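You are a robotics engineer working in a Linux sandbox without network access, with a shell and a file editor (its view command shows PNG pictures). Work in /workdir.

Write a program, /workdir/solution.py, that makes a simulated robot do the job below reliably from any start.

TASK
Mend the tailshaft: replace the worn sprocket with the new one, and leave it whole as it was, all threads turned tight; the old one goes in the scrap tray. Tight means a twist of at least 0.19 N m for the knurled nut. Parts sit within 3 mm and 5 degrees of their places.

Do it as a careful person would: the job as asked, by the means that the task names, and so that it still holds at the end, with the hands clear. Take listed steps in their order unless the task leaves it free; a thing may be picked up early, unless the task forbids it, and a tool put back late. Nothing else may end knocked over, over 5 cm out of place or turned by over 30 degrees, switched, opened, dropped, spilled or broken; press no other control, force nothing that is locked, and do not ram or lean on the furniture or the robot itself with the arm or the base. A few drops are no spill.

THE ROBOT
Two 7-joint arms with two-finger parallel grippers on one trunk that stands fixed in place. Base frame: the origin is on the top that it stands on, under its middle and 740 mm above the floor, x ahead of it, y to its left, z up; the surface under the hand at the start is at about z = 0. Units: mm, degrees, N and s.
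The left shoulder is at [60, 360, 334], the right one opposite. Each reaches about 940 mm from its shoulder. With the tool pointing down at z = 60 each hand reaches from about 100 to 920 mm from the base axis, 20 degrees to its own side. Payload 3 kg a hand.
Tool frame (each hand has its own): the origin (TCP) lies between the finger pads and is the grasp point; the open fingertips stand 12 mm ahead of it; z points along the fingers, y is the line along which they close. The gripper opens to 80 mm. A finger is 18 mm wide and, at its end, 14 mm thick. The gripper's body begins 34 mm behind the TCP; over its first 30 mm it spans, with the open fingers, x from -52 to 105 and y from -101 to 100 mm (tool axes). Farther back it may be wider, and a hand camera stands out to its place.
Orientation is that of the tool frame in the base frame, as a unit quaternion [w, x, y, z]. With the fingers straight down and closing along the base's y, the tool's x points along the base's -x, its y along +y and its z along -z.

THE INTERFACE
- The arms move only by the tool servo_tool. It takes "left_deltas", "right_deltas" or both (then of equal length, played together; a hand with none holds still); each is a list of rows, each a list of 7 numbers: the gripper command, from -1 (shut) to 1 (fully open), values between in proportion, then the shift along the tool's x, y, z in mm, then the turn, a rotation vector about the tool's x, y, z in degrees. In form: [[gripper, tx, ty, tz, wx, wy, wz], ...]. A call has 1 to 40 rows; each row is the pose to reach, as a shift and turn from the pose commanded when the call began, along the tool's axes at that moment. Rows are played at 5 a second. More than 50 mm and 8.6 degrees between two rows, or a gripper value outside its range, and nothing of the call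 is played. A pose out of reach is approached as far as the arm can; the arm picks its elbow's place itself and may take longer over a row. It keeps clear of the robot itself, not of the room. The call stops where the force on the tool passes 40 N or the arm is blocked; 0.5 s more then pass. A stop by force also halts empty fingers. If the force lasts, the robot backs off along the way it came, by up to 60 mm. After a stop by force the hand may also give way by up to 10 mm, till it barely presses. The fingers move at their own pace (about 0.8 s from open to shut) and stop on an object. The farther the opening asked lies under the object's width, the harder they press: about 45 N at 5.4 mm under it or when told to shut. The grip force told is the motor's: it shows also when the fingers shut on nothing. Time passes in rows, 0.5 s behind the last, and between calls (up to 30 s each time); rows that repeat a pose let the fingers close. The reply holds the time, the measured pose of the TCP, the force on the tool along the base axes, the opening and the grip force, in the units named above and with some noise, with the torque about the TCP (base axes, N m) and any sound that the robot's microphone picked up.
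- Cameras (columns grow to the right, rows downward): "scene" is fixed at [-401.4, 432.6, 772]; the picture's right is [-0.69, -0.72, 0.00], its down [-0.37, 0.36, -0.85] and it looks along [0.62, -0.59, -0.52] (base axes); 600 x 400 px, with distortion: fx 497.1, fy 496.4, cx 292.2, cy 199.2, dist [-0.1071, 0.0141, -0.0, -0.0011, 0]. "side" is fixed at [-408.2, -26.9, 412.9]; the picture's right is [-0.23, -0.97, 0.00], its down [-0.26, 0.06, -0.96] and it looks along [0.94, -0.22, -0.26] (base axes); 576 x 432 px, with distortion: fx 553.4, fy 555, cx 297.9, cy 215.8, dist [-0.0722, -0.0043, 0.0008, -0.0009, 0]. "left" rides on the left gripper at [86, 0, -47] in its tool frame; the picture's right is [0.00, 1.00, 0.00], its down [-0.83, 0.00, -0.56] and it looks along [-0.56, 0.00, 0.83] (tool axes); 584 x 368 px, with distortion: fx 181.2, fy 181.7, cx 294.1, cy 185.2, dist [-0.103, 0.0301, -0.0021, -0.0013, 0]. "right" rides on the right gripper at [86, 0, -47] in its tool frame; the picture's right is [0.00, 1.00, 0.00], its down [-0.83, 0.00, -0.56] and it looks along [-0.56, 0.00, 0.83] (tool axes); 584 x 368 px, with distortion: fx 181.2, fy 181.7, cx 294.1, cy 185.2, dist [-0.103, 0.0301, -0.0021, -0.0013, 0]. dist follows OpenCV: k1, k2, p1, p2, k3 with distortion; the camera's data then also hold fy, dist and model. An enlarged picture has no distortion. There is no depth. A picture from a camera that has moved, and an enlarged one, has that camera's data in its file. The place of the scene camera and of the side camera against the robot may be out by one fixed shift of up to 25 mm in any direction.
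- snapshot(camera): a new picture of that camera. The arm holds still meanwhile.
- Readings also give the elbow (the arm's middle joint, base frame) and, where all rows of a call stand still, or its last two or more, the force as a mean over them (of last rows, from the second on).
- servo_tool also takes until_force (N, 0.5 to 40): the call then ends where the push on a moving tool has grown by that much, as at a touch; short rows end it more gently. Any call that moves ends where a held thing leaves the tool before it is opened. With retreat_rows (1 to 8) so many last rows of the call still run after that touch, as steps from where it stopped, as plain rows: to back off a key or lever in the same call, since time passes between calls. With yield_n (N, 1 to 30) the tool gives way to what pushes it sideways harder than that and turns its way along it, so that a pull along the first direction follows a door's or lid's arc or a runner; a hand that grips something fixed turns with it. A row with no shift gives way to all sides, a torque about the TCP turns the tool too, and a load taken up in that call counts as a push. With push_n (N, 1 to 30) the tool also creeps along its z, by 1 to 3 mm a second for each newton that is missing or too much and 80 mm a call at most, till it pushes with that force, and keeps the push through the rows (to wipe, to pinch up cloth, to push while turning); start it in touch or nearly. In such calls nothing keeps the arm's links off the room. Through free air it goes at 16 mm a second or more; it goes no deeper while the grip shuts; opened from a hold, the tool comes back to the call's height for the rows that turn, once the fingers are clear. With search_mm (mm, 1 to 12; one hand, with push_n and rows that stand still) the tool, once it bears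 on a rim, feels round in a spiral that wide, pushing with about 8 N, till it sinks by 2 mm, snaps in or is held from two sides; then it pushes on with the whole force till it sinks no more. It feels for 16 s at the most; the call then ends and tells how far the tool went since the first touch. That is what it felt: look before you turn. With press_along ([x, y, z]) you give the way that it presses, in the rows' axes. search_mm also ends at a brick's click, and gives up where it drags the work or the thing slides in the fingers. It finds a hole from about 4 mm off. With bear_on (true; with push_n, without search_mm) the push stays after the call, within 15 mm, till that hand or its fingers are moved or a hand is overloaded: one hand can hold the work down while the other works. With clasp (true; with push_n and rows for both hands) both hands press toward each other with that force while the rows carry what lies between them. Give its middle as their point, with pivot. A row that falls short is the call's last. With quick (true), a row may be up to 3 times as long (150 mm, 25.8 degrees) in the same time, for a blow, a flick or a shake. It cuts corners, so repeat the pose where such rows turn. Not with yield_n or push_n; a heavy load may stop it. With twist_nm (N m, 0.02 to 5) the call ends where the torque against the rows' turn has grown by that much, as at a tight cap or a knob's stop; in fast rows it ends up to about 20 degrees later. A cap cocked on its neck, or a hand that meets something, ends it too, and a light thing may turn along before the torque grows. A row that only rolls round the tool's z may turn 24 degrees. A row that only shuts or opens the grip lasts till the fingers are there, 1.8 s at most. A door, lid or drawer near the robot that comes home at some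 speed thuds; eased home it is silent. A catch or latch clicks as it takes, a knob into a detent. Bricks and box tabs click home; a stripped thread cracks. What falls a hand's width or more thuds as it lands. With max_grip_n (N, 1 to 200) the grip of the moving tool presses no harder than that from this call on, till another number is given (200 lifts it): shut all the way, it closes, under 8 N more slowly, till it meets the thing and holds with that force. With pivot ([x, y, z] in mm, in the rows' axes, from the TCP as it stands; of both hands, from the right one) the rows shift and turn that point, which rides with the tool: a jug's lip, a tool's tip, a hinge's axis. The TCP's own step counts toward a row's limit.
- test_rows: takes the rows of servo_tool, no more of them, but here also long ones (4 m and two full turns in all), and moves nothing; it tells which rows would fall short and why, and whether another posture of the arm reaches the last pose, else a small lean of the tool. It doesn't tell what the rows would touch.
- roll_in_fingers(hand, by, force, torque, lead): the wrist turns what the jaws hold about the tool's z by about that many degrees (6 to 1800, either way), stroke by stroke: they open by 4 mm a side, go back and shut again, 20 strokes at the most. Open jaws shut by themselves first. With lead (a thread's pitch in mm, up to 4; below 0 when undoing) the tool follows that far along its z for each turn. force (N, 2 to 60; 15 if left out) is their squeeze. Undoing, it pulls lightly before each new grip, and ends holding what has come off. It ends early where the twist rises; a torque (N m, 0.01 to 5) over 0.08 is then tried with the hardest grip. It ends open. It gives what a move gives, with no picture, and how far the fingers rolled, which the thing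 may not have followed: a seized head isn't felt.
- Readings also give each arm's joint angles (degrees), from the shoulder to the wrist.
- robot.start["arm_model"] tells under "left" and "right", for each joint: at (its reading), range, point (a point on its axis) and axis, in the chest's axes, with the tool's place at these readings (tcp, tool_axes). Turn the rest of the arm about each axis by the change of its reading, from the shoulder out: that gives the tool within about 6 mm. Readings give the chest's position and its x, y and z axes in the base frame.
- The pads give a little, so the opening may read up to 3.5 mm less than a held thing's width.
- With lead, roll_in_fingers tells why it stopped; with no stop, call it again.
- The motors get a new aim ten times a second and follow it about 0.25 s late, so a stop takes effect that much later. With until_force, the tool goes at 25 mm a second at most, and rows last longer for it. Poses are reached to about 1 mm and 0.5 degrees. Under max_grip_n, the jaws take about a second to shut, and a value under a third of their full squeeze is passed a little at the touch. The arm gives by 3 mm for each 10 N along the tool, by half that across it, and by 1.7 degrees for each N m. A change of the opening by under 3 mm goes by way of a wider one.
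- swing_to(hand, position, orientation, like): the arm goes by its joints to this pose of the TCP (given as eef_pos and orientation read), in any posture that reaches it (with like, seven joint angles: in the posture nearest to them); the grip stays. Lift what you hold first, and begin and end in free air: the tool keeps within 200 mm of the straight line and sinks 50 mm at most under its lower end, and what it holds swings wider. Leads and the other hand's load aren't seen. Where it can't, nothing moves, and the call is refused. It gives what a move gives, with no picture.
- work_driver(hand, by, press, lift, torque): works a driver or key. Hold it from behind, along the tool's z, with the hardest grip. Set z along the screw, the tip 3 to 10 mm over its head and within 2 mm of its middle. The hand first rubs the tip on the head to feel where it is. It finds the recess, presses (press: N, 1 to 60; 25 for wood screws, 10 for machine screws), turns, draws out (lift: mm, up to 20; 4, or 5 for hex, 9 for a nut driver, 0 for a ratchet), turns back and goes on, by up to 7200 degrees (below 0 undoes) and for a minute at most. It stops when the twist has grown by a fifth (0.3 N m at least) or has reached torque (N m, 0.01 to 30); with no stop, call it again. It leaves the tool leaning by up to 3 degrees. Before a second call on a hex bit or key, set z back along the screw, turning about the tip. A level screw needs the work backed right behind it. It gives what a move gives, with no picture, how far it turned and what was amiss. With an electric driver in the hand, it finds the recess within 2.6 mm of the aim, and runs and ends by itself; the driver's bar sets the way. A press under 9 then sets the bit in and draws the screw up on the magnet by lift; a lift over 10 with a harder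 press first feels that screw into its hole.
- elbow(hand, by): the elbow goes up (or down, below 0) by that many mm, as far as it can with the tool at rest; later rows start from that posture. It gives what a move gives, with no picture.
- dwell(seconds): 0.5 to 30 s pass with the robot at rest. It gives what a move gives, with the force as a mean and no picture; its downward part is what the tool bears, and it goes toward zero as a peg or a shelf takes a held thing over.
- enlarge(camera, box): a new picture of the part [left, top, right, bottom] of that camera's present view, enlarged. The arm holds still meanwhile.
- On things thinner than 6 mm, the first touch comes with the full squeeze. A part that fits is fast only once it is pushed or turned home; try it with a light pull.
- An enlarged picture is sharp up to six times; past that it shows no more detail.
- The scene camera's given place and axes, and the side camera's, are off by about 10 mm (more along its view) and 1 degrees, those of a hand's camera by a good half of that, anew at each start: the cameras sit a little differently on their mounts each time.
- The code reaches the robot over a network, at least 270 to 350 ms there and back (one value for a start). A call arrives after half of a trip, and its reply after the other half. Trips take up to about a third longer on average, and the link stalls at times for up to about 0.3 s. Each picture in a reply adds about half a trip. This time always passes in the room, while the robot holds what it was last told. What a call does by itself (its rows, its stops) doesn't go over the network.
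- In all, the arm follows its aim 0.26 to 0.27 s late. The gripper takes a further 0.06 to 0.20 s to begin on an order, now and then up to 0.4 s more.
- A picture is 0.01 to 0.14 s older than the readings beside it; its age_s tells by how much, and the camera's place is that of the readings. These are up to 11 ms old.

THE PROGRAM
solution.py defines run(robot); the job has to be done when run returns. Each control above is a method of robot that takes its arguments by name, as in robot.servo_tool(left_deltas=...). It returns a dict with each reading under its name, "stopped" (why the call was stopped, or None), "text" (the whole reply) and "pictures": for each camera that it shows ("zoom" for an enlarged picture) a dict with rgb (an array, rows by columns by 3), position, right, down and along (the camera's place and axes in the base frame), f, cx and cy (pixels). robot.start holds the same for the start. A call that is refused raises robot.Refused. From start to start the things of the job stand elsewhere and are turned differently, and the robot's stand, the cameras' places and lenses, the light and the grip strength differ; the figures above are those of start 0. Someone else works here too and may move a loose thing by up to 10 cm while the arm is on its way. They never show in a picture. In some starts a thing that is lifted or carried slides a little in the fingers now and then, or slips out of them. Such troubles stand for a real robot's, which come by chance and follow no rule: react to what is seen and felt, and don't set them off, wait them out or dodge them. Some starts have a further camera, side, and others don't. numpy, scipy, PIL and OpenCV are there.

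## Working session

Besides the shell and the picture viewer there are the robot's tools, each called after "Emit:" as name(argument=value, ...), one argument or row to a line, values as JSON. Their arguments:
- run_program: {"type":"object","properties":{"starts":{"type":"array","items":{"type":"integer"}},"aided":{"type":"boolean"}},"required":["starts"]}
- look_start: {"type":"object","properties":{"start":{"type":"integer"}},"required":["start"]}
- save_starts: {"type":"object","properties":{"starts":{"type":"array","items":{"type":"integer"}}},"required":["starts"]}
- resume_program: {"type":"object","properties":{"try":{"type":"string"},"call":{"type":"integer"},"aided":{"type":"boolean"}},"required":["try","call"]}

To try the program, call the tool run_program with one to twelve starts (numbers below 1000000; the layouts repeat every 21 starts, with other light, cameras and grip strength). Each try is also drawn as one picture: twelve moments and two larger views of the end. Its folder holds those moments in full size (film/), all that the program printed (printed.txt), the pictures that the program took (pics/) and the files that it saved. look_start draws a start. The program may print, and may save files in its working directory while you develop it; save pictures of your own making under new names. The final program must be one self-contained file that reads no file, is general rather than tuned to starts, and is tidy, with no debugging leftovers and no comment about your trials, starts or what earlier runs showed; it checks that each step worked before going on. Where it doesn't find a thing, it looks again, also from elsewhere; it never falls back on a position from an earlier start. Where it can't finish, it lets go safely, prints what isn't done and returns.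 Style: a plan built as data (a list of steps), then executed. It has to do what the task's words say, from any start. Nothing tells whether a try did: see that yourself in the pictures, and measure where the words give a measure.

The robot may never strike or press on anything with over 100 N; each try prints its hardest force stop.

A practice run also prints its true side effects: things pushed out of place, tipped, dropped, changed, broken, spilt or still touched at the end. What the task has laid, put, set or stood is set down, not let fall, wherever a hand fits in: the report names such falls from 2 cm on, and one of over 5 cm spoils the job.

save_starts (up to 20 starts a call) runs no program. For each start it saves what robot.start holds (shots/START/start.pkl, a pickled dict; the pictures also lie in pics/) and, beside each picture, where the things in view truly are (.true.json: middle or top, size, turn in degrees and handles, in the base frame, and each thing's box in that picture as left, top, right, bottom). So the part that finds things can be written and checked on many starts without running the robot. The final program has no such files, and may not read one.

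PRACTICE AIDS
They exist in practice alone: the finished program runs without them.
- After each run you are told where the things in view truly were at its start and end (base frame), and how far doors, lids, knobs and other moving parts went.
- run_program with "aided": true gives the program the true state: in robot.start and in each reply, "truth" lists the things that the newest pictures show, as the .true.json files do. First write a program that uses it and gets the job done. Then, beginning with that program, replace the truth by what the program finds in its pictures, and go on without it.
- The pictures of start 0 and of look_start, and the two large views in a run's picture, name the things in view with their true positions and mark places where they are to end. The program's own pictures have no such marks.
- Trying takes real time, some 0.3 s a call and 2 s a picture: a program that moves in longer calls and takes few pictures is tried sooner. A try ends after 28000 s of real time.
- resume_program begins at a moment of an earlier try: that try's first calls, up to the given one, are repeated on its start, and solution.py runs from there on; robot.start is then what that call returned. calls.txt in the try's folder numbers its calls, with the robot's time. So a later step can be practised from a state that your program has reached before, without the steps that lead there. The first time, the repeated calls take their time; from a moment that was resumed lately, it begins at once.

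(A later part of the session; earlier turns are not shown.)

```bash
cd /workdir; cat src/60_vision.py
```

```text
# ---------------------------------------------------------------- pictures

def patch(xs, ys, z):
    return np.array([[x, y, z] for x in xs for y in ys], float)


def round_edge(radius, z, count):
    """An outline: rows of a point on an edge and of the way that the edge runs there."""
    return np.hstack([circle(radius, z, count), circle(1, 0, count)[:, [1, 0, 2]] * [-1, 1, 0]])


def straight_edges(start, end, z, count, copies):
    """The outline of a straight edge and of its copies round the middle."""
    start, way = np.array([*start, z], float), np.array([*np.subtract(end, start), 0], float)
    turns = np.outer(np.arange(copies), [0, 0, 360 / copies])
    points = from_local(start + np.outer((np.arange(count) + 0.5) / count, way), turns)
    ways = from_local(np.tile(way / np.linalg.norm(way), (count, 1)), turns)
    return np.concatenate([points, ways], 2).reshape(-1, 6)


def inner_rings(name, z, underside=False):
    """The round edges within a part's face."""
    part = PARTS[name]
    rings = [(part.bore, 32)] * (not part.square) + [(10.1, 24), (14.7, 24)] * (name == BEARING)
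    if name == NUT and underside:
        rings.append((BOSS_RADIUS, 32))
    return [round_edge(radius, z, count) for radius, count in rings]


def outline_of(name, lie=UPRIGHT):
    """The edges of the upper faces of a thing that lies flat."""
    if name == SHAFT:
        return np.vstack([straight_edges((-48, 35), (48, 35), PLATE_TOP, 20, 2),
                          straight_edges((50, -33), (50, 33), PLATE_TOP, 12, 2),
                          straight_edges((53, 12), (73, 12), 5, 4, 2), straight_edges((53, -12), (73, -12), 5, 4, 2)])
    part, turned_over = PARTS[name], lie == UPSIDE_DOWN
    edges = inner_rings(name, part.height, turned_over)
    if part.square:
        edges += [straight_edges((part.bore, -8), (part.bore, 8), part.height, 8, 4)]
    if name in SPROCKETS:
        edges += [straight_edges((30.5, 4.9 * side), (34.5, 2.4 * side), TEETH_TOP, 2, 12) for side in (1, -1)]
        return np.vstack(edges + [round_edge(HUB_RADIUS, part.height, 24)])
    return np.vstack(edges + [round_edge(part.radius - 0.4, part.height - BOSS_HEIGHT * turned_over, 48)])


def drum_edges(radius, low, high, sight):
    """The edges of an upright drum that show along a line of sight."""
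    near, far = (round_edge(radius, z, 40) for z in ((high, low) if sight[2] < 0 else (low, high)))
    front = near[:, :2] @ sight[:2] < 0
    flanks = [[*radius * heading(bearing_of(sight) + side), z, 0, 0, 1]
              for side in (90, -90) for z in np.arange(low + 1.5, high - 1, 1.5)]
    return np.vstack([near[front | (abs(sight[2]) > 0.2)], far[front], flanks])


def tipped(name, angle, sight):
    """The outline of a part that is tipped toward its x, with its rim on the bench, and points inside its top."""
    part, turn = PARTS[name], Rotation.from_euler("y", angle, degrees=True)
    sight, boss = turn.inv().apply(sight / np.linalg.norm(sight)), BOSS_HEIGHT * (name == NUT)
    edges = [drum_edges(part.radius - 0.2, boss, part.height, sight)]
    if abs(sight[2]) > 0.3:
        edges += inner_rings(name, part.height * (sight[2] < 0), sight[2] > 0)
    elif boss:
        edges += [drum_edges(BOSS_RADIUS, 0, boss, sight)]
    edges, inside = np.vstack(edges), circle((part.bore + part.radius) / 2, part.height - 1 if abs(angle) < 90 else 1)
    middle = np.abs(heading(angle)) @ [part.height / 2, part.radius] * UP
    points, inside = (turn.apply(each - part.height / 2 * UP) + middle for each in (edges[:, :3], inside))
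    return np.hstack([points, turn.apply(edges[:, 3:])]), inside


# A way for a part to lie, at a yaw give or take turn. Its swatch are points that show the tint.
Guess = namedtuple("Guess", "lie yaw turn outline swatch tint weight")


def guesses(name, yaw, sight):
    """How a loose part may lie, as seen along a line of sight; the nut's faint boss counts for more.

    On edge, its top faces away from its x.
    """
    part, two_faced = PARTS[name], name == NUT
    face = circle((part.bore + part.radius) / 2, part.height)
    yield Guess(UPRIGHT, yaw, 45.0 * part.square, outline_of(name), face, part.tint, 1.0)
    if two_faced:
        yield Guess(UPSIDE_DOWN, yaw, 0.0, outline_of(name, UPSIDE_DOWN), face, part.tint, 1.25)
    if name in SPROCKETS:
        return
    crest = patch((-2, 0, 2), (-3, 0, 3), 2 * part.radius - 1)
    for yaw in range(0, 360 if two_faced else 180, 15):
        outline, _ = tipped(name, -90, from_local([sight], (0, 0, -yaw))[0])
        yield Guess(ON_EDGE, yaw, 7.0, outline, crest, "steel" if name == BEARING else part.tint, 0.85)
    for yaw in range(0, 360, 45):
        for angle in (27, 207)[:1 + two_faced]:
            yield Guess(LEANING, yaw, 0.0, *tipped(name, angle, from_local([sight], (0, 0, -yaw))[0]), part.tint, 0.8)


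def paint_of(name):
    """How a thing of the survey looks from afar: rows of a colour, its weight and the points that have it."""
    if name == SHAFT:
        return [("brown", 1.0, circle(31, 58, 12)), ("green", 1.0, circle(23, 78, 8)),
                ("ground", -0.5, circle(20, 40, 4)), ("ground", 0.2, circle(95, 0, 8))]
    if name == TRAY:
        def frame(a, b, z):
            return np.vstack([patch(np.linspace(-a, a, 5), (-b, b), z), patch((-a, a), (-b / 2, 0, b / 2), z)])
        return [("red", 0.3, frame(45, 32, TRAY_FLOOR)), ("red", 0.7, frame(69, 54, TRAY_RIM)),
                ("red", -0.7, frame(83, 68, TRAY_RIM))]
    if name == LEAFLET:
        xs, (front, ridge, _) = np.linspace(-1, 1, 7) * (LEAFLET_HALF - 8), LEAFLET_SECTION
        face = np.vstack([patch(xs, [y], z) for y, z in front + np.outer((0.04, 0.35, 0.65, 0.96), ridge - front)])
        round_it = np.vstack([patch(xs, [front[0] - 12], 0), patch(xs[[0, -1]] * 1.1, (-90, -50), 0)])
        return [("pale", 0.6, face), ("ground", -1.5, face), ("ground", 0.4, round_it)]
    teeth = circle(0.75 * PARTS[NEW].radius, TEETH_TOP, 8)
    return [("pale", 0.3, teeth), ("thing", 0.7, teeth), ("thing", -1.0, circle(PARTS[NEW].radius + 20, 0, 12))]


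def lattice(spans, step):
    axes = [np.arange(-round(span / step), round(span / step) + 1) * step for span in spans]
    return np.stack(np.meshgrid(*axes, indexing="ij"), -1).reshape(-1, len(spans))


class View:
    """A picture, with its camera's place put right by mount (shift, turn), and the balls that hide things."""

    def __init__(self, picture, mount, screens):
        self.picture, self.screens, self.edges = picture, screens, cache(self.find_edges)
        self.size = np.array(picture["rgb"].shape[1::-1])
        self.focus = np.array([picture["f"], picture.get("fy") or picture["f"]])
        self.middle = np.array([picture["cx"], picture["cy"]])
        self.distortion = np.zeros(5) if picture.get("dist") is None else np.array(picture["dist"], float)
        axes = np.column_stack([picture[key] for key in ("right", "down", "along")])
        self.position = picture["position"] + axes @ mount[:3]
        self.axes = axes @ Rotation.from_rotvec(mount[3:], degrees=True).as_matrix()

    def pixels(self, points):
        local = (points - self.position) @ self.axes
        x, y = (local[..., k] / np.maximum(local[..., 2], 1) for k in (0, 1))
        if self.distortion.any():
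            k1, k2, p1, p2, k3 = self.distortion
            r2 = x * x + y * y
            gain = 1 + r2 * (k1 + r2 * (k2 + r2 * k3)) + 2 * (p1 * y + p2 * x)
            x, y = x * gain + p2 * r2, y * gain + p1 * r2
        return np.stack([x, y], -1) * self.focus + self.middle

    def unscreened(self, points):
        sight, centres = points - self.position, self.screens[:, :3] - self.position
        length = np.linalg.norm(sight, axis=1, keepdims=True)
        ahead = sight / length @ centres.T
        nearest = np.clip(ahead, 0, length)
        return ((centres ** 2).sum(1) + nearest * (nearest - 2 * ahead) > self.screens[:, 3] ** 2).all(1)

    def sees(self, points):
        pixels = self.pixels(points)
        return ((pixels > 2) & (pixels < self.size - 3)).all(1) & self.unscreened(points)

    @cached_property
    def colours(self):
        """Masks of a wide picture, with a blank border. Colours are taken relative to the blue bench."""
        grid = np.mgrid[:self.size[1]:4, :self.size[0]:4][::-1].reshape(2, -1).T + 1.5
        lens = np.array([[self.focus[0], 0, self.middle[0]], [0, self.focus[1], self.middle[1]], [0, 0, 1]])
        flat = cv2.undistortPoints(grid[:, None], lens, self.distortion)[:, 0]
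        rays = np.column_stack([flat, np.ones(len(flat))]) @ self.axes.T
        useful = self.unscreened(self.position + 2000 * rays) & (rays[:, 2] < -0.25 * np.linalg.norm(rays, axis=1))
        useful &= grid[:, 1] < 0.85 * self.size[1]  # the gripper's body fills the rest
        useful = useful.reshape(-(-self.size[1] // 4), -1).repeat(4, 0).repeat(4, 1)[:self.size[1], :self.size[0]]
        r, g, b = np.moveaxis(np.log(cv2.GaussianBlur(self.picture["rgb"].astype(np.float32), (0, 0), 0.6) + 4), 2, 0)
        tones = np.dstack([b - r, g - (r + b) / 2, (r + g + b) / 3])
        blue = tones[useful & (np.abs(tones[..., 1] + 0.01) < 0.08) & (tones[..., 2] > 3.7) & (tones[..., 0] > 0.1)]
        if len(blue) < 2000:
            blue, useful = np.zeros((1, 3)), useful & False
        bench = np.median(blue[blue[:, 0] >= np.percentile(blue[:, 0], 90) - 0.12], axis=0)
        cool, green, light = np.moveaxis(tones - bench, 2, 0)
        red = (cool < -0.6) & (green < -0.13)
        masks = {"any": useful, "red": red, "brown": (cool < -0.55) & (green > -0.06),
                 "green": (green > 0.09) & (cool < -0.12),
                 "ground": red | (cool > -0.15) & (cool < 0.25) & (np.abs(green) < 0.07) & (light > -1),
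                 "pale": (cool < -0.2) & (cool > -0.6) & (np.abs(green - 0.04) < 0.08) & (light > 0.1)}
        masks["thing"] = ~masks["ground"]
        return {name: np.pad(mask & useful, 1) for name, mask in masks.items()}

    def coloured(self, points, *names):
        columns, rows = np.moveaxis(np.clip(self.pixels(points) + 1.5, 0, self.size + 1).astype(int), -1, 0)
        return [self.colours[name][rows, columns] for name in names]

    def has_tint(self, points, tint):
        """Whether the points have that tint rather than another part's."""
        columns, rows = np.clip(self.pixels(points).round(), 0, self.size - 1).astype(int).T
        r, g, b = np.log(self.picture["rgb"][rows, columns] + 4.0).T
        tone = np.median([b - r, g - (r + b) / 2], axis=1)
        off = {each: np.hypot(*(tone - TINTS[each]) / [0.3, 0.06]) for each in TINTS}
        return off[tint] < min(off.values()) + 1

    def find_edges(self, blur):
        """For each pixel, how clearly an edge runs through it, as a vector at twice the edge's angle."""
        image = cv2.GaussianBlur(np.log(self.picture["rgb"].astype(np.float32) + 12), (0, 0), blur)
        dx, dy = (cv2.Sobel(image, -1, *order) * blur / 8 for order in ((1, 0), (0, 1)))
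        xx, yy, xy = (dx * dx).sum(2), (dy * dy).sum(2), (dx * dy).sum(2)
        strongest = cv2.dilate(xx + yy, np.ones((2 * int(1.2 * blur + 0.5) + 1,) * 2))
        return np.dstack([yy - xx, -2 * xy]) / (strongest + 0.03 ** 2)[..., None]

    def edge_scores(self, edges, outline, place, shifts):
        """How well the outline follows the edges at each shift; it counts for less where it shows as a mere line."""
        points, ahead = placed(outline[:, :3], place), placed(outline[:, :3] + 0.2 * outline[:, 3:], place)
        dx, dy = (self.pixels(ahead) - self.pixels(points)).T
        ways = np.column_stack([dx * dx - dy * dy, 2 * dx * dy]) / (dx * dx + dy * dy)[:, None]
        found = cv2.remap(edges, self.pixels(points + shifts[:, None]).astype(np.float32), None, cv2.INTER_LINEAR)
        return found.reshape(len(shifts), -1) @ ways.ravel() / len(ways) * min(1, 2.5 - 2.5 * np.hypot(*ways.mean(0)))

    def match(self, outline, place, reach, turn=0.0, depth=0.0):
        """The place (x, y, z, yaw) near the given one where the outline fits best, and how well (0 to 1).

        It may shift level by reach, turn by turn, and seem nearer or farther by the share depth.
        """
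        seen = self.sees(placed(outline[:, :3], place))
        if seen.mean() < 0.5:
            return place, 0.0
        size, outline, level = np.hypot(*outline[:, :2].T).max(), outline[seen], place[2]
        spans = np.array([reach, reach, depth * size, np.radians(turn) * size])
        for step in (max(1.0, size / 22), 0.5, 0.15):
            sight = place[:3] + outline[:, 2].mean() * UP - self.position
            edges = self.edges(round(max(0.9, max(0.9 * step, 0.4) * self.focus[0] / (sight @ self.axes[:, 2])), 1))
            shifts = lattice(spans[:3], step) @ [[1, 0, 0], [0, 1, 0], sight / size]
            turned_places = place + lattice(spans[3:], step) * [0, 0, 0, np.degrees(1 / size)]
            scores = np.array([self.edge_scores(edges, outline, each, shifts) for each in turned_places])
            i, j = np.unravel_index(np.argmax(scores), scores.shape)
            place, spans = turned_places[i] + np.append(shifts[j], 0), np.minimum(spans, 1.2 * step)
        return self.at_level(outline, place, level), scores.max()

    def at_level(self, outline, place, level):
        """The place at that height at which an outline would show in the same direction."""
        sight = place[:3] + outline[:, 2].mean() * UP - self.position
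        return np.array([*place[:2] + sight[:2] * (level - place[2]) / sight[2], level, place[3]])


def likeness(views, paint, places):
    """How well a paint fits the wide views at each of the places (x, y, yaw)."""
    scores = np.zeros(len(places))
    for some in np.array_split(np.arange(len(places)), 1 + len(places) // 3000):
        for colour, weight, points in paint:
            spots = from_local(points, places[some])
            hits, seen = sum(np.sum(view.coloured(spots, colour, "any"), -1) for view in views)
            scores[some] += weight * hits / (seen + 0.15 * len(points))
    return scores


def peaks(places, scores, count, apart, turn):
    """The indices of the best places, leaving out those near a better one."""
    order, chosen = np.argsort(-scores), []
    while len(order) and len(chosen) < count:
        chosen.append(order[0])
        dx, dy, dyaw = (places[order] - places[order[0]]).T
        order = order[(np.hypot(dx, dy) > apart) | (np.abs(wrap(dyaw)) > turn)]
    return chosen


def sightings(views, name, area, step, period=0.0):
    """The places (x, y, z, yaw) on the area's cells that look most like a thing, each with its score."""
    paint, cells = paint_of(name), int(step / CELL)
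    size = max(np.hypot(*points[:, :2].T).max() for _, _, points in paint)
    turn = np.degrees(step / size) if period else 0.0
    yaws = np.arange(0, period, 1.5 * turn) if period else [0.0]
    spots = GRID[::cells, ::cells][area[::cells, ::cells]]
    if not len(spots):
        return []
    places = np.column_stack([np.repeat(spots, len(yaws), 0), np.tile(yaws, len(spots))])
    places = places[peaks(places, likeness(views, paint, places), 40, 2.2 * step, 2 * turn)]
    for share in (1.0, 0.4):
        tries = places[:, None] + lattice([1, 1, bool(period)], 0.5) * [step, step, turn] * share
        scores = likeness(views, paint, tries.reshape(-1, 3)).reshape(len(places), -1)
        best = scores >= scores.max(1, keepdims=True) - 0.01
        places, scores = (tries * best[..., None]).sum(1) / best.sum(1, keepdims=True), scores.max(1)
    return [(np.insert(places[i], 2, 0), scores[i]) for i in peaks(places, scores, 5, 0.7 * size, 180)]


def strays(view, name, area):
    """The places (x, y, z, yaw) in an area at which a wide view shows something of a part's size."""
    part, size = PARTS[name], PARTS[name].radius + 15
    ground, thing = view.coloured(cells_at(0.6 * part.height), "ground", "thing")
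    bulky = distance_from(distance_from(~ndimage.binary_opening(ground)) < -size - 15) < size + 15
    small = ndimage.binary_opening(thing & area & ~bulky, np.ones((2, 2)))
    share = ndimage.gaussian_filter(1.0 * small, 0.6 * part.radius / CELL)
    places = np.pad(GRID[share > 0.15], ((0, 0), (0, 2)))
    return places[peaks(places[:, :3], share[share > 0.15], 6, size + 5, 180)]


def fit_mount(sights, centre):
    """A camera's error on its mount, from views of one point; also that point and the worst miss."""
    def misses(values):
        mount, point, result = values[:6], np.append(values[6:], centre[2]), []
        for view, seen_at in sights:
            true = View(view.picture, mount, view.screens)
            mm_a_pixel = np.linalg.norm(point - true.position) / true.focus
            result.append((true.pixels(point) - view.pixels(seen_at)) * mm_a_pixel)
        return np.array(result)

    def residuals(values):
        return np.concatenate([misses(values).ravel() / 0.2, values[:3] / 4, values[3:6] / 0.5])

    values = optimize.least_squares(residuals, np.append(np.zeros(6), centre[:2]), diff_step=1e-4).x
    return values[:6], values[6:], np.abs(misses(values)).max()
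```

```bash
cd /workdir; cat src/70_worker.py
```

```text
# ---------------------------------------------------------------- getting about and finding things

# turn: the part's yaw less the hand's azimuth.
Hold = namedtuple("Hold", "name hand grasp turn")
Fit = namedtuple("Fit", "quality place lie")
FAINT_MATCH, CLEAR_MATCH, SURE_MATCH = 0.23, 0.33, 0.5
LIKELY = {SHAFT: 0.45, NEW: 0.4, TRAY: 0.6, LEAFLET: 0.6}


def poses_at(spots, z, azimuths, tilt):
    return np.array([[x, y, z, azimuth, tilt] for x, y in spots for azimuth in azimuths], float)


def survey_poses():
    """Sets of high poses for each hand; a picture is taken from one pose of each set."""
    inner, outer = [(240, 190), (290, 190), (240, 250)], [(300, 310), (220, 380), (340, 380)]
    for spots, azimuths, tilt in ((inner, (180, 160, 200), 34), (inner + outer, (180, 150, 210), 0),
                                  (outer, (120, 140, 220, 240), 34), (inner, (90, 120, 240, 270), 25),
                                  ([(100, 190), (140, 230), (60, 170)], (90, 135, 180, 225, 270), 34)):
        for hand, side in zip(HANDS, (1, -1)):
            yield hand, poses_at(spots, 440, azimuths, tilt) * [1, side, 1, side, 1]


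class Worker:
    """Moves the arms about, and finds things with the cameras on the hands."""

    def __init__(self, robot):
        self.arms = Arms(robot)
        self.room = Room({hand: self.arms.joints(hand) for hand in HANDS})
        self.planner = Planner(self.room, self.arms)
        self.first_pictures = {hand: (robot.start["pictures"][hand], self.arms.place(hand)) for hand in HANDS}
        self.mounts, self.hold, self.hand = {}, None, HANDS[0]

    def balls(self, hand):
        balls = tool_balls(self.arms.width(hand))
        if self.hold and self.hold.hand == hand:
            return np.vstack([balls, part_balls(self.hold.name, self.hold.grasp.tilt, grip_offset(self.hold.grasp))])
        return balls

    def check_hold(self):
        if self.hold and self.arms.width(self.hold.hand) < self.hold.grasp.width - 12:
            name, position = self.hold.name, self.arms.place(self.hold.hand)[0]
            self.hold, self.room.places[name] = None, np.array([*position[:2], 0, 0])
            self.room.lost.add(name)
            self.room.unfelt[name] = [PARTS[NUT].seat] * (name == NUT)
            raise Trouble(f"the {name} has left the fingers")

    def swing(self, hand, joints, pose=None):
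        """Go to a posture by a clear route; False if there is none, or the robot does not follow it."""
        for attempt in range(3):
            routes = list(islice(self.planner.routes(hand, joints, self.balls(hand)), attempt + 1))
            if not routes:
                break
            with suppress(Refusal):
                arrived = all(self.arms.swing(hand, q, pose if q is routes[-1][-1] else None) for q in routes[-1])
                self.check_hold()
                if arrived or self.arms.reply["stopped"]:
                    return arrived
        return False

    def retire(self, hand):
        """Bring an arm to its rest, or to another one if there is no way there."""
        for _ in range(4):
            rest = self.planner.rest.get(hand)
            if rest is None or np.abs(self.arms.joints(hand) - rest).max() < 15 or self.swing(hand, rest):
                return
            self.planner.choose_rest(hand, arm_centres(hand, rest)[-5:])
        raise Trouble(f"the {hand} arm found no way to its rest")

    def carry(self, stance):
        """Take the held part level, low and slowly to over a stance, as far as that goes."""
        poses, stop = self.planner.level_way(stance, self.balls(stance.hand)), None
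        with suppress(Refusal):
            while len(poses) and not stop:
                stop, poses = self.arms.play(stance.hand, poses[:24]), poses[24:]
        self.check_hold()

    def approach(self, stance):
        """Go to the top of a stance's upright line; a stance that the robot cannot take is struck off."""
        self.retire(other(stance.hand))
        self.hand = stance.hand
        if self.hold:
            self.carry(stance)
        if (self.swing(stance.hand, stance.joints, raised(stance.pose, stance.rise))
                and (not stance.rise or self.arms.can_sink(stance.hand, stance.pose[2]))):
            return True
        self.planner.refused.append(stance)
        return False

    def look_from(self, hand, poses):
        return any(self.approach(stance) for stance in self.planner.stances(hand, poses, 0, self.balls(hand))[:4])

    def view_of(self, hand, picture):
        screens = [MAST_BALLS]
        for each in HANDS:
            centres = arm_centres(each, self.arms.joints(each))
            screens.append(np.column_stack([centres, ARM_RADII + 12])[:-8 if each == hand else None])
        balls = self.balls(hand)
        balls = balls[np.linalg.norm(balls[:, :3] - CAMERA_AT, axis=1) > 45]
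        screens.append(np.column_stack([tool_centres(*self.arms.place(hand), balls), balls[:, 3] + 2]))
        return View(picture, self.mounts.get(hand, np.zeros(6)), np.vstack(screens))

    def wide(self, hand):
        return self.view_of(hand, self.arms.call("snapshot", camera=hand)["pictures"][hand])

    def foreseen(self, hand):
        """The wide view that the hand's camera has now, without taking the picture."""
        picture, (first_position, first_axes) = self.first_pictures[hand]
        position, axes = self.arms.place(hand)
        turn = axes @ first_axes.T
        moved = {key: turn @ picture[key] for key in ("right", "down", "along")}
        return self.view_of(hand, {**picture, **moved,
                                   "position": position + turn @ (picture["position"] - first_position)})

    def close_up(self, hand, points, margin):
        """An enlarged view of the points; None if they are out of sight."""
        view = self.foreseen(hand)
        if view.sees(points).mean() < 0.7:
            return None
        pixels = view.pixels((points[:, None] + circle(margin + 3, 0, 8)).reshape(-1, 3))
        low, high = pixels.min(0), pixels.max(0)
        half = view.size / 2 * np.clip(((high - low) / view.size).max(), 1 / 6, 0.95)
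        middle = np.clip((low + high) / 2, half, view.size - half)
        box = np.concatenate([middle - half, middle + half]).round().astype(int).tolist()
        return self.view_of(hand, self.arms.call("enlarge", camera=hand, box=box)["pictures"]["zoom"])

    def depth_doubt(self, hand):
        return 0.03 if hand in self.mounts else 0.07

    def sight(self, hand, name, place, reach, turn=0.0):
        """A close view of an upright thing, and the place near the given one at which it shows; else None."""
        outline = outline_of(name)
        view = self.close_up(hand, placed(outline[:, :3], place), reach)
        found, quality = view.match(outline, place, reach, turn, self.depth_doubt(hand)) if view else (None, 0)
        return (view, found) if quality > CLEAR_MATCH else None

    def best_fit(self, hand, name, place, reach):
        """How and where near a place a loose part most likely lies, by a close picture."""
        room, place = self.room, np.array([*place[:2], self.room.floor_at(name, place), place[3]])
        points = np.vstack([outline_of(name)[:, :3], 2 * PARTS[name].radius * UP])
        view = self.close_up(hand, placed(points, place), reach)
        best, top = Fit(0.0, place, UPRIGHT), 0.0
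        for guess in guesses(name, place[3], place[:3] + PARTS[name].radius * UP - view.position) if view else []:
            if guess.lie in (ON_EDGE, LEANING) and top > 0.55 and best.lie != guess.lie:
                break
            found, quality = view.match(guess.outline, np.append(place[:3], guess.yaw), reach, guess.turn,
                                        self.depth_doubt(hand))
            score = quality * guess.weight * (1.1 if guess.lie == room.lies[name] else 1.0)
            if score > top and view.has_tint(placed(guess.swatch, found), guess.tint):
                found = view.at_level(guess.outline, found, room.floor_at(name, found))
                best, top = Fit(quality * min(guess.weight, 1.0), found, guess.lie), score
        return best

    def accept(self, name, fit, least=CLEAR_MATCH):
        """Note where and how a part lies if the fit is good enough, else that it is lost; gives which."""
        if fit.quality <= least:
            self.room.lost.add(name)
            return False
        self.room.places[name], self.room.lies[name] = fit.place, fit.lie
        self.room.lost.discard(name)
        return True

    def likely_places(self, views, name, area):
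        step, period = {LEAFLET: (20, 360), TRAY: (15, 180)}.get(name, (CELL, 0))
        return [place for place, score in sightings(views, name, area, step, period) if score > LIKELY[name]]

    def survey(self):
        """Find the shaft, the new sprocket, the tray, and what stands in the way."""
        room, views = self.room, []

        def take_in(view):
            views.append(view)
            room.add_view(view.coloured(cells_at(0), "ground")[0])

        for hand in HANDS:
            take_in(self.view_of(hand, self.first_pictures[hand][0]))
        for hand, poses in survey_poses():
            if not self.look_from(hand, poses):
                continue
            take_in(self.wide(hand))
            if len(views) < 4:
                continue
            self.take_stock(views)
            if {SHAFT, NEW, TRAY} <= set(room.places) and (room.leaflet is not None or len(views) > 5):
                return
        missing = [name for name in (SHAFT, NEW, TRAY) if name not in room.places]
        if missing:
            raise Trouble("no picture shows the " + " or the ".join(missing))

    def take_stock(self, views):
        room = self.room
        hidden = (room.off_bench < -40) & ~room.seen_low & (room.under_robot > 70)
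        for place in self.likely_places(views, LEAFLET, hidden)[:1]:
            room.leaflet = place[[0, 1, 3]]
            room.add_view(room.seen_low)
        for place in self.likely_places(views, TRAY, room.off_bench < 0)[:1]:
            room.places[TRAY] = place
        for name, top in ((SHAFT, NUT), (NEW, NEW)):
            for place in [] if name in room.places else self.likely_places(views, name, room.vacant(name)):
                place[2] = PARTS[top].seat if name == SHAFT else 0
                hands = sorted(HANDS, key=lambda hand: np.linalg.norm(self.foreseen(hand).position - place[:3]))
                sights = (self.sight(hand, top, place, 22, 45.0 * PARTS[top].square) for hand in hands)
                seen = next(filter(None, sights), None)
                if seen:
                    room.places[name] = seen[1]
                    break
        if SHAFT in room.places and NUT not in room.places:
            room.set_shaft(room.places[SHAFT][:2], 0.0)

    def calibrate(self, hand, name):
        """Find how the hand's camera sits, from views of a part from several sides; gives the part's place."""
        place, top, sights, used = self.room.places[name].copy(), PARTS[name].height * UP, [], []
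        for tilt, height in ((30, 120), (45, 45), (0, 45), (0, 45), (45, 45), (20, 60), (0, 70), (35, 80)):
            poses = poses_at([place[:2]], place[2] + top[2] + height, range(0, 360, 15), tilt)
            stances = self.planner.stances(hand, poses, 0, self.balls(hand))
            earlier = [azimuth for each, azimuth in used if each == tilt]
            stances.sort(key=lambda s: s.cost - 0.2 * min([150, *np.abs(wrap(s.pose[3] - earlier))]))
            stance = next((stance for stance in stances[:3] if self.approach(stance)), None)
            if stance is None:
                continue
            self.arms.call("dwell", seconds=0.5)
            seen = self.sight(hand, name, place, 18, 45.0 * PARTS[name].square)
            if seen:
                used.append((tilt, stance.pose[3]))
                sights.append((seen[0], seen[1][:3] + top))
                mount, place[:2], miss = fit_mount(sights, place[:3] + top)
                if len(sights) >= 5 and miss < 0.8:
                    self.mounts[hand] = mount
                    return np.append(place[:3], seen[1][3])
        raise Trouble(f"the views of the {name} from the {hand} hand do not agree")

    def find_on_shaft(self, hand, name):
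        """Whether a picture shows a part on the shaft, home or caught higher up."""
        part, shaft, outline = PARTS[name], self.room.places[SHAFT], outline_of(name)
        places = [shaft + [0, 0, height, 0] for height in (part.seat, snag_of(name), SHAFT_TOP)]
        view = self.close_up(hand, np.vstack([placed(outline[:, :3], place) for place in places]), 3)
        screens, fits = view and view.screens, [(shaft, 0.0)]
        for place in places if view else []:
            if np.isclose(place[2], self.room.unfelt.get(name, [])).any():
                continue
            stem = [[*shaft[:2], z, 7.5] for z in np.arange(place[2] + part.height + 8, SHAFT_TOP, 4)]
            view.screens = np.vstack([screens] + stem)
            fits.append(view.match(outline, place, 2, 45.0 * part.square))
        place, quality = max(fits, key=lambda fit: fit[1])
        return self.accept(name, Fit(quality, np.array([*shaft[:2], *place[2:]]), UPRIGHT))

    def find_tray(self, view):
        """Whether a wide view shows the tray near where it last stood."""
        near = np.hypot(*np.moveaxis(GRID - self.room.places[TRAY][:2], -1, 0)) < 200
        for place in self.likely_places([view], TRAY, near)[:1]:
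            if view.sees(placed(circle(70, TRAY_RIM), place)).mean() > 0.7:
                self.room.places[TRAY] = place
                return True
        return False

    def bear_out(self, name, sign):
        """Whether looks from above confirm a sign of a part. On edge it shows faintly, so two looks must agree."""
        signs, azimuths = [sign], np.arange(0, 360, 30)
        for z in (110, 130, 200):
            poses = poses_at([sign.place[:2]], z, azimuths, 28)
            if not any(self.look_from(hand, poses) for hand in (self.hand, other(self.hand))):
                continue
            fit = self.best_fit(self.hand, name, sign.place, 18)
            agreed = any(each.lie == ON_EDGE and np.hypot(*(each.place - fit.place)[:2]) < 6
                         and abs(wrap(each.place[3] - fit.place[3], 180)) < 12 for each in signs)
            if self.accept(name, fit, CLEAR_MATCH if fit.lie != ON_EDGE else FAINT_MATCH if agreed else SURE_MATCH):
                return True
            if fit.quality < FAINT_MATCH:
                break
            signs.append(fit)
            azimuths = azimuths[np.abs(wrap(azimuths - self.arms.pose(self.hand)[3])) > 40]
        return False

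    def find_about(self, name, perches):
        """Whether a wide picture and close ones show a loose part, on the bare bench or on one of the perches."""
        room, view, signs = self.room, self.wide(self.hand), []
        view.screens = np.vstack([view.screens, room.balls_without(name)])
        self.find_tray(view)
        places = sorted(strays(view, name, room.vacant(name)), key=lambda p: np.hypot(*(p - room.places[name])[:2]))
        for place in places + perches:
            signs.append(self.best_fit(self.hand, name, place, 16))
            if signs[-1].quality > SURE_MATCH:
                return self.accept(name, signs[-1])
        signs.sort(key=lambda sign: -sign.quality)
        return any(self.bear_out(name, sign) for sign in signs[:2] if sign.quality > FAINT_MATCH)

    def lookouts(self, last):
        """Hands and sets of poses from which to seek a thing: here, over its last place, and all over the bench."""
        yield self.hand, None
        spots = last + np.vstack([[0, 0], 60 * heading(np.arange(0, 360, 90))])
        for z, azimuths in ((230, (180, 210, 150)), (300, (90, 120, 60)), (300, (270, 240, 300))):
            yield self.hand, poses_at(spots, z, azimuths, 30)
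        yield from survey_poses()
        spots = GRID[::60, ::60][self.room.off_bench[::60, ::60] < -60]
        for spot in sorted(spots[np.hypot(*spots.T) > 400], key=lambda spot: np.hypot(*(spot - last))):
            yield HANDS[int(spot[1] < 0)], poses_at([spot], 330, range(0, 360, 30), 30)

    def search(self, name):
        """Look for a thing that is not where it was thought to be."""
        last = self.room.places[name][:2]
        by_shaft = np.hypot(*(last - self.room.places[SHAFT][:2])) < 30
        for count, (hand, poses) in enumerate(self.lookouts(last)):
            if poses is not None and not self.look_from(hand, poses):
                continue
            if name == TRAY:
                found = self.find_tray(self.wide(hand))
            else:
                perches = self.room.perches(name) if 1 <= count <= 3 else []
                found = by_shaft and self.find_on_shaft(hand, name) or self.find_about(name, perches)
            if found:
                return
        raise Lost(f"no picture shows the {name}")
```

```bash
cd /workdir; sed -n 1,270p src/80_job.py
```

```text
# ---------------------------------------------------------------- the job

GRIP, TWIST = 30.0, 0.3
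NUT_GRASP = grasps_of(NUT)[0]
NUT_TCP = -grip_offset(NUT_GRASP)[2]  # how far the TCP is over the nut's underside
NUT_OPENING = 48.0
MOST_SLIDE = 11.0  # how far a part may have sunk in the fingers and still be held


class Mender(Worker):
    """Carries out the steps of the plan."""

    def __init__(self, robot):
        super().__init__(robot)
        self.main = None  # the hand that works at the shaft
        self.tray_stayed = False

    def get_ready(self):
        """Choose the hand for the shaft, put the other away, and measure the shaft closely."""
        room, shaft = self.room, self.room.places[SHAFT][:2]
        for hand in HANDS:
            work = [[*shaft, 200], [*shaft, 450], [*(shaft + BASE[other(hand)][:2]) / 2, 550],
                    [*room.places[TRAY][:2], 300], [*room.places[NEW][:2], 300]]
            self.planner.choose_rest(hand, np.array(work))
        rolls = [self.planner.roll(hand, [*shaft, PARTS[NUT].seat + NUT_TCP], 30)[0] for hand in HANDS]
        if not any(rolls):
            raise Trouble("neither hand has room to turn the nut")
        self.main = min(filter(None, rolls), key=lambda stance: stance.cost).hand
        shaft = self.calibrate(self.main, NUT)[:2]
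        for tilt, z in ((34, 260), (45, 230), (20, 300), (0, 280)):
            if self.look_from(self.main, poses_at([shaft], z, range(0, 360, 30), tilt)):
                seen = self.sight(self.main, SHAFT, np.array([*shaft, 0, 0]), 1.5, 90)
                if seen:
                    room.lost.add(NEW)  # it was only seen from afar
                    return room.set_shaft(shaft, seen[1][3])
        raise Trouble("no picture shows how the shaft's foot is turned")

    def rise_from(self, place):
        if self.room.at_shaft(place):
            return SHAFT_TOP + 16 - place[2]
        return 50.0 if self.room.in_tray(place) else 40.0

    def stances_at(self, hand, name, grasp, place, period):
        """Stances in which the hand has a part at a place, in steps of period from the place's yaw."""
        room, at_shaft = self.room, self.room.at_shaft(place)
        if at_shaft and (not grasp.fits_shaft or name == NUT and hand != self.main):
            return []
        poses = holding_poses(place, place[3] + np.arange(0, 360, period), grasp.tilt, grip_offset(grasp))
        return self.planner.stances(hand, poses, self.rise_from(place), tool_balls(opening_for(grasp)),
                                    [name] + room.stack() * at_shaft)

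    def nut_stance(self, height):
        """The stance for turning the nut, and half the angle of a stroke."""
        position = [*self.room.places[SHAFT][:2], height + NUT_TCP]
        return self.planner.roll(self.main, position, SHAFT_TOP + 16 - height)

    def no_room(self, purpose):
        """A trouble to raise; the next try may take refused stances again, and go nearer to the light leaflet."""
        self.planner.refused.clear()
        self.room.leaflet_margin = max(self.room.leaflet_margin - 6, -3)
        return Trouble(f"there is no room to {purpose}")

    def hand_cost(self, hand):
        return 0 if hand == self.main else 20

    def next_holds(self, name):
        """A few holds by which a part could go on from the bench to where it belongs."""
        holds = (Hold(name, hand, grasp, 0.0) for hand in (self.main, other(self.main)) for grasp in grasps_of(name))
        return list(islice((hold for hold in holds if self.delivery(hold, TRAY if name == WORN else SHAFT)), 3))

    def onward_cost(self, holds, place):
        """How hard it would be to take a part from a place by one of these holds, however it is turned."""
        cost = 150
        for name, hand, grasp, _ in holds:
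            stances = self.stances_at(hand, name, grasp, place, 15) if cost > 25 else []
            if len(stances) > 2:
                cost = min(cost, 0.7 * stances[2].cost + self.hand_cost(hand))
        return cost

    def delivery(self, hold, goal):
        """The best stance in which to let go of a held part at its goal, and its place then; or None."""
        room, (name, hand, grasp, turn), period = self.room, hold, 15
        if goal == SHAFT:
            places = [(room.places[SHAFT] + [0, 0, THREAD_START if name == NUT else PARTS[name].seat, -turn], 0)]
            period = 90 if PARTS[name].square else period
        elif goal == TRAY:
            spots = from_local(patch((0, 20, -20), [0], TRAY_FLOOR), room.places[TRAY][[0, 1, 3]])
            places, period = [(np.append(spot, 0), 1.5 * rank) for rank, spot in enumerate(spots)], 5
        else:
            places = islice(room.free_spots(name, hand), 60)
        best, next_holds = None, self.next_holds(name) if goal == BENCH else None
        for place, handicap in places:
            if best and best[0].cost < 14 + handicap:
                break
            stances = self.stances_at(hand, name, grasp, place, period)
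            if stances:
                cost = stances[0].cost + handicap + (self.onward_cost(next_holds, place) if next_holds else 0)
                if best is None or cost < best[0].cost:
                    best = stances[0]._replace(cost=cost), np.append(place[:3], stances[0].pose[3] + turn)
        return best

    def best_grasp(self, name, goal, detour):
        """How to take a part: the hold, the stance, and whether that hold gets it to its goal; or None."""
        place, lie, ways = self.room.places[name], self.room.lies[name], []
        for hand in (self.main, other(self.main)):
            for rank, grasp in enumerate(grasps_of(name, lie)):
                handicap = self.hand_cost(hand) + 2 * rank
                if ways and (lie != UPRIGHT or min(way[0] for way in ways) < 25 + handicap):
                    break
                keyed = goal == SHAFT and grasp.fits_shaft and PARTS[name].square
                for stance in self.stances_at(hand, name, grasp, place, grasp.period)[:4 if keyed else 1]:
                    hold = Hold(name, hand, grasp, place[3] - stance.pose[3])
                    onward = None if grasp.landing else self.delivery(hold, goal)
                    cost = handicap + stance.cost + (onward[0].cost if onward else detour)
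                    ways.append((cost, hold, stance, bool(onward)))
        return min(ways, key=lambda way: way[0])[1:] if ways else None

    def drag_stances(self, name, shift):
        """Stances in which the shut fingertips stand on a part and have room to go along a shift, the best first."""
        room, balls, stances = self.room, tool_balls(0), []
        for share in (0.0,) if room.lies[name] == ON_EDGE else (0.45, 0.85):
            spot = room.places[name][:2] + share * PARTS[name].radius * heading(bearing_of(shift))
            for tilt in (45, 30, 55, -22):
                poses = poses_at([spot], room.top_of(name) + finger_drop(tilt), range(0, 360, 10), tilt)
                way = poses[:, None, :3] + np.outer([0.33, 0.67, 1], shift)
                poses = poses[room.tool_gap(way, tool_axes(poses[:, None]), balls, [name]).min(1) > 0]
                for hand in HANDS if len(poses) else []:
                    handicap = self.hand_cost(hand) + 30 * (tilt < 0) + 50 * share
                    stances += [stance._replace(cost=stance.cost + handicap)
                                for stance in self.planner.stances(hand, poses, 40, balls, [name])[:1]]
        return sorted(stances, key=lambda stance: stance.cost)

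    def slide(self, hand, z, force, gentle=0.0):
        """Go straight up or down to a height, stopping at a touch; gives how far short the hand ended."""
        self.arms.send(hand, *self.arms.upright_line(hand, z, 10, gentle), until_force=force)
        self.check_hold()
        return abs(self.arms.pose(hand)[2] - z)

    def lower(self, stance, force):
        """Lower the held part till it touches; gives how far over the stance's height that was."""
        self.slide(stance.hand, stance.pose[2] - 3, force, gentle=10)
        return self.arms.pose(stance.hand)[2] - stance.pose[2]

    def grip(self, hold, force=GRIP, way_there=()):
        """Go through the poses on the way there with the jaws open, and shut them on the part."""
        room, (name, hand, grasp, _) = self.room, hold
        poses = [*way_there] or [self.arms.aimed(hand)]
        self.arms.play(hand, np.array(poses + poses[-1:]), [self.arms.opening[hand]] * len(poses) + [0],
                       max_grip_n=force)
        width = self.arms.width(hand)
        if width < grasp.width - 9:
            room.lost.add(name)
            room.unfelt.setdefault(name, []).append(room.places[name][2])
        if not -5 < width - grasp.width < 3:
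            raise Trouble(f"the jaws closed to {width:.0f} mm on the {name}")
        self.hold = hold
        room.unfelt.pop(name, None)

    def lift(self, stance):
        hand, top = stance.hand, stance.pose[2] + stance.rise
        for _ in range(3):
            if self.slide(hand, top, 15) < 5:
                del self.room.places[self.hold.name]
                return
            self.arms.stay(hand, 4, yield_n=1.5)
        raise Trouble(f"the {self.hold.name} does not lift off")

    def let_go(self, stance, place):
        hold, self.hold = self.hold, None
        self.room.places[hold.name] = place
        self.arms.set_jaws(hold.hand, opening_for(hold.grasp))
        self.slide(hold.hand, stance.pose[2] + stance.rise, 10)

    def calibrate_on_a_part(self, hand):
        """Calibrate a hand's camera on the loose part that it can best get round."""
        room = self.room

        def views_of(name):
            poses = poses_at([room.places[name][:2]], 75, range(0, 360, 20), 0)
            return len(self.planner.stances(hand, poses, 0, self.balls(hand))) - 20 * (name in room.lost)

        loose = [name for name in room.loose_parts() if room.lies[name] == UPRIGHT]
        name = max(loose or [NUT], key=views_of)
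        room.lost.add(name)
        room.places[name] = self.calibrate(hand, name)
        room.lost.discard(name)

    def pick(self, hold, stance):
        """Take a part up; False if the plan for it has to be made anew."""
        room, arms, (name, hand, grasp, _), pose = self.room, self.arms, hold, stance.pose
        if hand not in self.mounts:
            self.calibrate_on_a_part(hand)
            return False
        if not self.approach(stance):
            return False
        arms.set_jaws(hand, opening_for(grasp))
        if not room.on_shaft(name) and room.lies[name] != ON_EDGE:
            last, lie = room.places[name], room.lies[name]
            if not self.accept(name, self.best_fit(hand, name, last, 12)):
                return False
            found = room.places[name]
            turned_by = wrap(found[3] - last[3], 90)
            if np.hypot(*(found - last)[:2]) > 3 or abs(turned_by) > 4 or room.lies[name] != lie:
                return False
            pose = holding_poses(found, pose[3] + turned_by, grasp.tilt, grip_offset(grasp))[0]
        line = [raised(pose, stance.rise - down) for down in np.linspace(0, stance.rise, 2 + int(stance.rise // 10))]
        arms.play(hand, np.array(line), until_force=5)
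        if arms.pose(hand)[2] - pose[2] > 2.5:
            self.planner.refused.append(stance)
            raise Trouble(f"the hand met something on its way down to the {name}")
        self.grip(hold)
        self.lift(stance)
        self.hold = hold._replace(grasp=grasp.landing or grasp)
        return True

    def drag(self, name):
        """Draw a part for which no grasp has room into the open, by a light press on its top."""
        room, arms = self.room, self.arms
        if not self.bear_out(name, Fit(0.0, room.places[name], room.lies[name])):
            raise Trouble(f"the {name} does not show clearly from above")
        if self.best_grasp(name, BENCH, 0):
            return
        room.lost.add(name)
        shift = room.way_out(name)
        for stance in self.drag_stances(name, shift)[:3] if shift.any() else []:
            arms.set_jaws(stance.hand, 0)
            if self.approach(stance):
                break
        else:
            raise self.no_room(f"take the {name}")
        hand, z = stance.hand, stance.pose[2]
        self.slide(hand, z - 6, 2, gentle=20)
        if -4 < arms.pose(hand)[2] - z < 15:
            line = arms.aimed(hand) + np.outer(np.linspace(0, 1, 16), [*shift, 0, 0])
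            arms.play(hand, line, push_n=4, press_along=(-UP @ arms.aim[hand][1]).tolist())
            room.places[name] = room.places[name] + [*shift, 0]
        self.slide(hand, z + stance.rise, 10)
        arms.set_jaws(hand, 50)

    def set_down(self, goal):
        """Lay the held part on the bench or in the tray; it stays held if the place turns out not to do."""
        room, hold = self.room, self.hold
        stance, place = self.delivery(hold, goal) or (None, None)
        if stance is None:
            raise self.no_room(f"lay the {hold.name} down")
        if not self.approach(stance) or goal == TRAY and not self.tray_is_there():
            return
        if self.lower(stance, 3) > 7 + 10 * len(room.taken):
            room.taken.append(place[:2])
            self.slide(hold.hand, stance.pose[2] + stance.rise, 10)
            return
        room.taken.clear()
        self.let_go(stance, place)
        if goal == TRAY or room.lies[hold.name] != UPRIGHT:
            self.confirm(hold.name)

    def tray_is_there(self):
        """Whether the tray shows under the held part, or did just now from farther off; else it is sought."""
        last, just_seen, self.tray_stayed = self.room.places[TRAY], self.tray_stayed, False
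        if just_seen or likeness([self.wide(self.hand)], paint_of(TRAY), last[None, [0, 1, 3]])[0] > LIKELY[TRAY]:
            return True
        self.search(TRAY)
        self.tray_stayed = np.hypot(*(self.room.places[TRAY] - last)[:2]) < 15
        return False

    def confirm(self, name):
        """Look whether a part that was just let go lies where it should."""
        if self.room.on_shaft(name):
```

```bash
cd /workdir; sed -n 270,520p src/80_job.py
```

```text
        if self.room.on_shaft(name):
            self.find_on_shaft(self.hand, name)
        else:
            self.accept(name, self.best_fit(self.hand, name, self.room.places[name], 14))

    def feel_in(self, hand, reach=4):
        """Feel round for the way on, and push the held part in as far as it goes."""
        self.arms.stay(hand, 2, push_n=8, search_mm=reach, press_along=(-UP @ self.arms.aim[hand][1]).tolist())
        self.check_hold()

    def wriggle(self, hand):
        """Turn the held part to and fro under a light push, to bring its square onto the shaft's."""
        pose, offset = self.arms.aimed(hand), grip_offset(self.hold.grasp)
        middle = pose[:3] + from_local(offset[None], (0, 0, pose[3]))[0]
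        poses = holding_poses(middle, pose[3] + 7 * np.sin(np.linspace(0, 2 * np.pi, 25)), pose[4], offset)
        self.arms.play(hand, poses, push_n=4, press_along=(-UP @ tool_axes(pose)).tolist(), twist_nm=0.3)
        self.check_hold()

    def slide_on(self):
        """Put the held part over the shaft and down to its seat."""
        hold, hand = self.hold, self.hold.hand
        stance, place = self.delivery(hold, SHAFT) or (None, None)
        if stance is None:
            raise self.no_room(f"fit the {hold.name}")
        if not self.approach(stance):
            return
        over, caught = self.lower(stance, 4), np.clip(snag_of(hold.name) - place[2] - 2, 4.5, MOST_SLIDE)
        for count, reach in enumerate((4, 7, 4)):
            if over < (caught if count else 2):
                break
            if count == 2 and PARTS[hold.name].square:
                self.wriggle(hand)
            self.feel_in(hand, reach)
            over = self.lower(stance, 4)
        if over > MOST_SLIDE:
            raise Trouble(f"the {hold.name} does not go down the shaft")
        self.let_go(stance, place)
        if abs(over) > 2:
            self.confirm(hold.name)

    def rolling(self, stance, angle, z=None):
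        """Poses that bring the upright hand to the height z and roll it to an angle from the stance's."""
        pose = self.arms.aimed(stance.hand)
        start = wrap(pose[3] - stance.pose[3])
        angles = np.linspace(start, angle, 1 + int(np.ceil(abs(angle - start) / 23.9)))
        rolls = [[*stance.pose[:2], pose[2] if z is None else z, stance.pose[3] + a, 0] for a in angles]
        return np.vstack([pose, rolls])

    def grip_nut(self, stance, angle, height, force):
        """Roll the open hand to an angle, and grip the nut whose underside is at that height."""
        self.hold, self.arms.opening[stance.hand] = None, NUT_OPENING
        self.grip(Hold(NUT, stance.hand, NUT_GRASP, 0.0), force, self.rolling(stance, angle, height + NUT_TCP))

    def turn_nut(self, stance, angle, z=None, **options):
        return self.arms.play(stance.hand, self.rolling(stance, angle, z)[1:], **options)

    def nut_is_free(self, hand):
        """Whether the gripped nut follows a light pull."""
        z = self.arms.pose(hand)[2]
        self.slide(hand, z + 5, 4)
        return self.arms.pose(hand)[2] > z + 1.5

    def go_to_nut(self, height):
        for _ in range(6):
            stance, half = self.nut_stance(height)
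            if stance is None:
                break
            if self.approach(stance):
                return stance, half
        raise self.no_room("turn the nut")

    def reach_nut(self, height):
        stance, half = self.go_to_nut(height)
        self.arms.set_jaws(stance.hand, NUT_OPENING)
        if self.slide(stance.hand, stance.pose[2], 5) > 2.5:
            raise Trouble("the hand met something on its way down to the nut")
        return stance, half

    def unscrew(self):
        """Run the nut up its thread under a light pull, and lift it off."""
        height = min(self.room.places[NUT][2], THREAD_START)
        stance, half = self.reach_nut(height)
        travel = PITCH * half / 180
        for count in range(int(2 * (THREAD_START - PARTS[NUT].seat) / travel)):
            back = min(20, half) * (height == THREAD_START)  # there it may stick till it is turned in a little
            self.grip_nut(stance, back - half, height, 45 if count < 2 else GRIP)
            if back:
                self.turn_nut(stance, -half)
            height = self.room.places[NUT][2] = min(height + travel, THREAD_START)
            near_top = height > THREAD_START - 1
            self.turn_nut(stance, half, height + NUT_TCP + 1.5 * near_top, **({"twist_nm": 0.15} if back else {}))
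            if near_top and self.nut_is_free(stance.hand):
                return self.lift(stance)
        raise Trouble("the nut does not come off its thread")

    def start_nut(self):
        """Put the held nut on the shaft and turn it till its thread holds."""
        stance, half = self.go_to_nut(THREAD_START)
        hand = stance.hand
        for _ in range(3):
            self.arms.play(hand, self.rolling(stance, half))
            if self.lower(stance, 3) > 2:
                self.feel_in(hand)
            self.arms.play(hand, self.rolling(stance, -half), push_n=4)
            self.check_hold()
            height = self.arms.pose(hand)[2] - NUT_TCP
            if not self.nut_is_free(hand):
                return self.let_go(stance, self.room.places[SHAFT] + [0, 0, min(height, THREAD_START - 0.3), 0])
            self.slide(hand, stance.pose[2] + 10, 10)
        raise Trouble("the nut's thread does not take")

    def tighten(self):
        """Run the nut down, turn it tight, and see that it is on its seat."""
        self.bring(NUT, SHAFT)
        place, seat = self.room.places[NUT], PARTS[NUT].seat
        stance, half = self.reach_nut(place[2])
        hand, travel, twisted = stance.hand, PITCH * half / 180, None
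        while place[2] - travel > seat + 0.2 and not twisted:
            self.grip_nut(stance, half, place[2] - travel / 2, 12)
            twisted = self.turn_nut(stance, -half, twist_nm=0.12)
            place[2] -= travel
        self.hold, angle = None, min(2 * half, 150)
        for _ in range(int((place[2] - seat + 3 * PITCH) / travel)):
            self.arms.opening[hand] = NUT_OPENING
            self.arms.play(hand, self.rolling(stance, half, place[2] + NUT_TCP))
            if "twist" in (self.arms.twist(hand, angle, TWIST) or ""):
                break
            place[2] = max(place[2] - PITCH * angle / 360, seat)
        else:
            raise Trouble("the nut turns on and does not get tight")
        self.slide(hand, stance.pose[2] + stance.rise, 10)
        self.search(NUT)
        if self.room.places[NUT][2] > seat + 1:
            self.bring(NUT, BENCH)
            raise Trouble("the nut got tight above its seat")

    def is_at(self, name, goal):
        room = self.room
        if name in room.lost or name not in room.places:
            return False
        place = room.places[name]
        if goal == SHAFT:
            highest = THREAD_START if name == NUT else PARTS[name].seat + 1
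            return room.at_shaft(place) and place[2] < highest and name not in room.unfelt
        if goal == TRAY:
            return room.in_tray(place)
        return room.lies[name] == UPRIGHT and place[2] == 0

    def recover(self):
        """After a trouble: get the hand clear, with its part if that is loose, and doubt what lay near."""
        room, arms, hand = self.room, self.arms, self.hand
        here = arms.pose(hand)
        if self.hold and self.hold.name in room.places:
            room.lost.add(self.hold.name)
            self.hold = None
        if not self.hold:
            arms.set_jaws(hand, arms.width(hand) + 16 if arms.width(hand) > 15 else 50)
        near = [name for name, place in room.places.items() if np.hypot(*(place[:2] - here[:2])) < 30]
        top = SHAFT_TOP + 60 if SHAFT in near else 90
        if here[2] < top:
            self.slide(hand, top, 20)
        room.lost.update(name for name in near if name in PARTS and not room.on_shaft(name))

    def bring(self, name, goal):
        """Get a part to its goal, by way of the bench where one hold won't do."""
        room, detour, target = self.room, 45, BENCH
        for _ in range(24):
            if self.hold and target != SHAFT:
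                self.set_down(target)
            elif self.hold:
                self.start_nut() if name == NUT else self.slide_on()
            elif name in room.lost:
                self.search(name)
            elif self.is_at(name, goal):
                return
            elif name == NUT and room.on_shaft(NUT):
                self.unscrew()
            else:
                hold, stance, direct = self.best_grasp(name, goal, detour) or (None, None, None)
                if hold is None:
                    self.drag(name)
                elif self.pick(hold, stance):
                    target, detour = (goal, detour) if direct else (BENCH, 2 * detour)
        raise Trouble(f"the {name} did not get there")

    def make_sure(self, name, goal):
        """Look whether a part is still at its goal, and bring it back if it is not."""
        if not self.hold:
            self.search(name)
        self.bring(name, goal)

    def carry_out(self, step):
        """Do a step, and again after a mishap."""
        self.room.leaflet_margin = LEAFLET_MARGIN
        for tries_left in reversed(range(step.tries)):
            try:
                return step.action(self, *step.arguments)
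            except Trouble as trouble:
                if not tries_left or isinstance(trouble, Lost):
                    raise
                print(f"Trying again, as {trouble}.")
                with suppress(Trouble):
                    self.recover()

    def stand_clear(self):
        """Lay down what is still held, and take both hands away from the work."""
        if self.hold or self.main:
            with suppress(Trouble):
                if self.hold:
                    self.recover()
                for _ in range(5):
                    if self.hold:
                        self.set_down(BENCH)
        for hand in (self.hand, other(self.hand)):
            with suppress(Trouble):
                self.retire(hand)


Step = namedtuple("Step", "text action arguments tries")
OVER_SPROCKET = (NUT, COLLAR, BEARING, SLEEVE, DISC)
PLAN = [
    Step("find the things", Mender.survey, (), 2),
    Step("measure the shaft", Mender.get_ready, (), 2),
    *(Step(f"take the {name} off", Mender.bring, (name, BENCH), 7) for name in OVER_SPROCKET),
    Step(f"lay the {WORN} in the {TRAY}", Mender.bring, (WORN, TRAY), 7),
    *(Step(f"put the {name} on", Mender.bring, (name, SHAFT), 7) for name in (NEW, *reversed(OVER_SPROCKET))),
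    Step(f"tighten the {NUT}", Mender.tighten, (), 4),
    Step(f"see that the {WORN} still lies in the {TRAY}", Mender.make_sure, (WORN, TRAY), 3),
]


def run(robot):
    mender = Mender(robot)
    for index, step in enumerate(PLAN):
        try:
            mender.carry_out(step)
        except Trouble as trouble:
            print(f"Stopped, as {trouble}. Not done: " + "; ".join(left.text for left in PLAN[index:]) + ".")
            break
    else:
        print("The tailshaft is mended.")
    mender.stand_clear()
```

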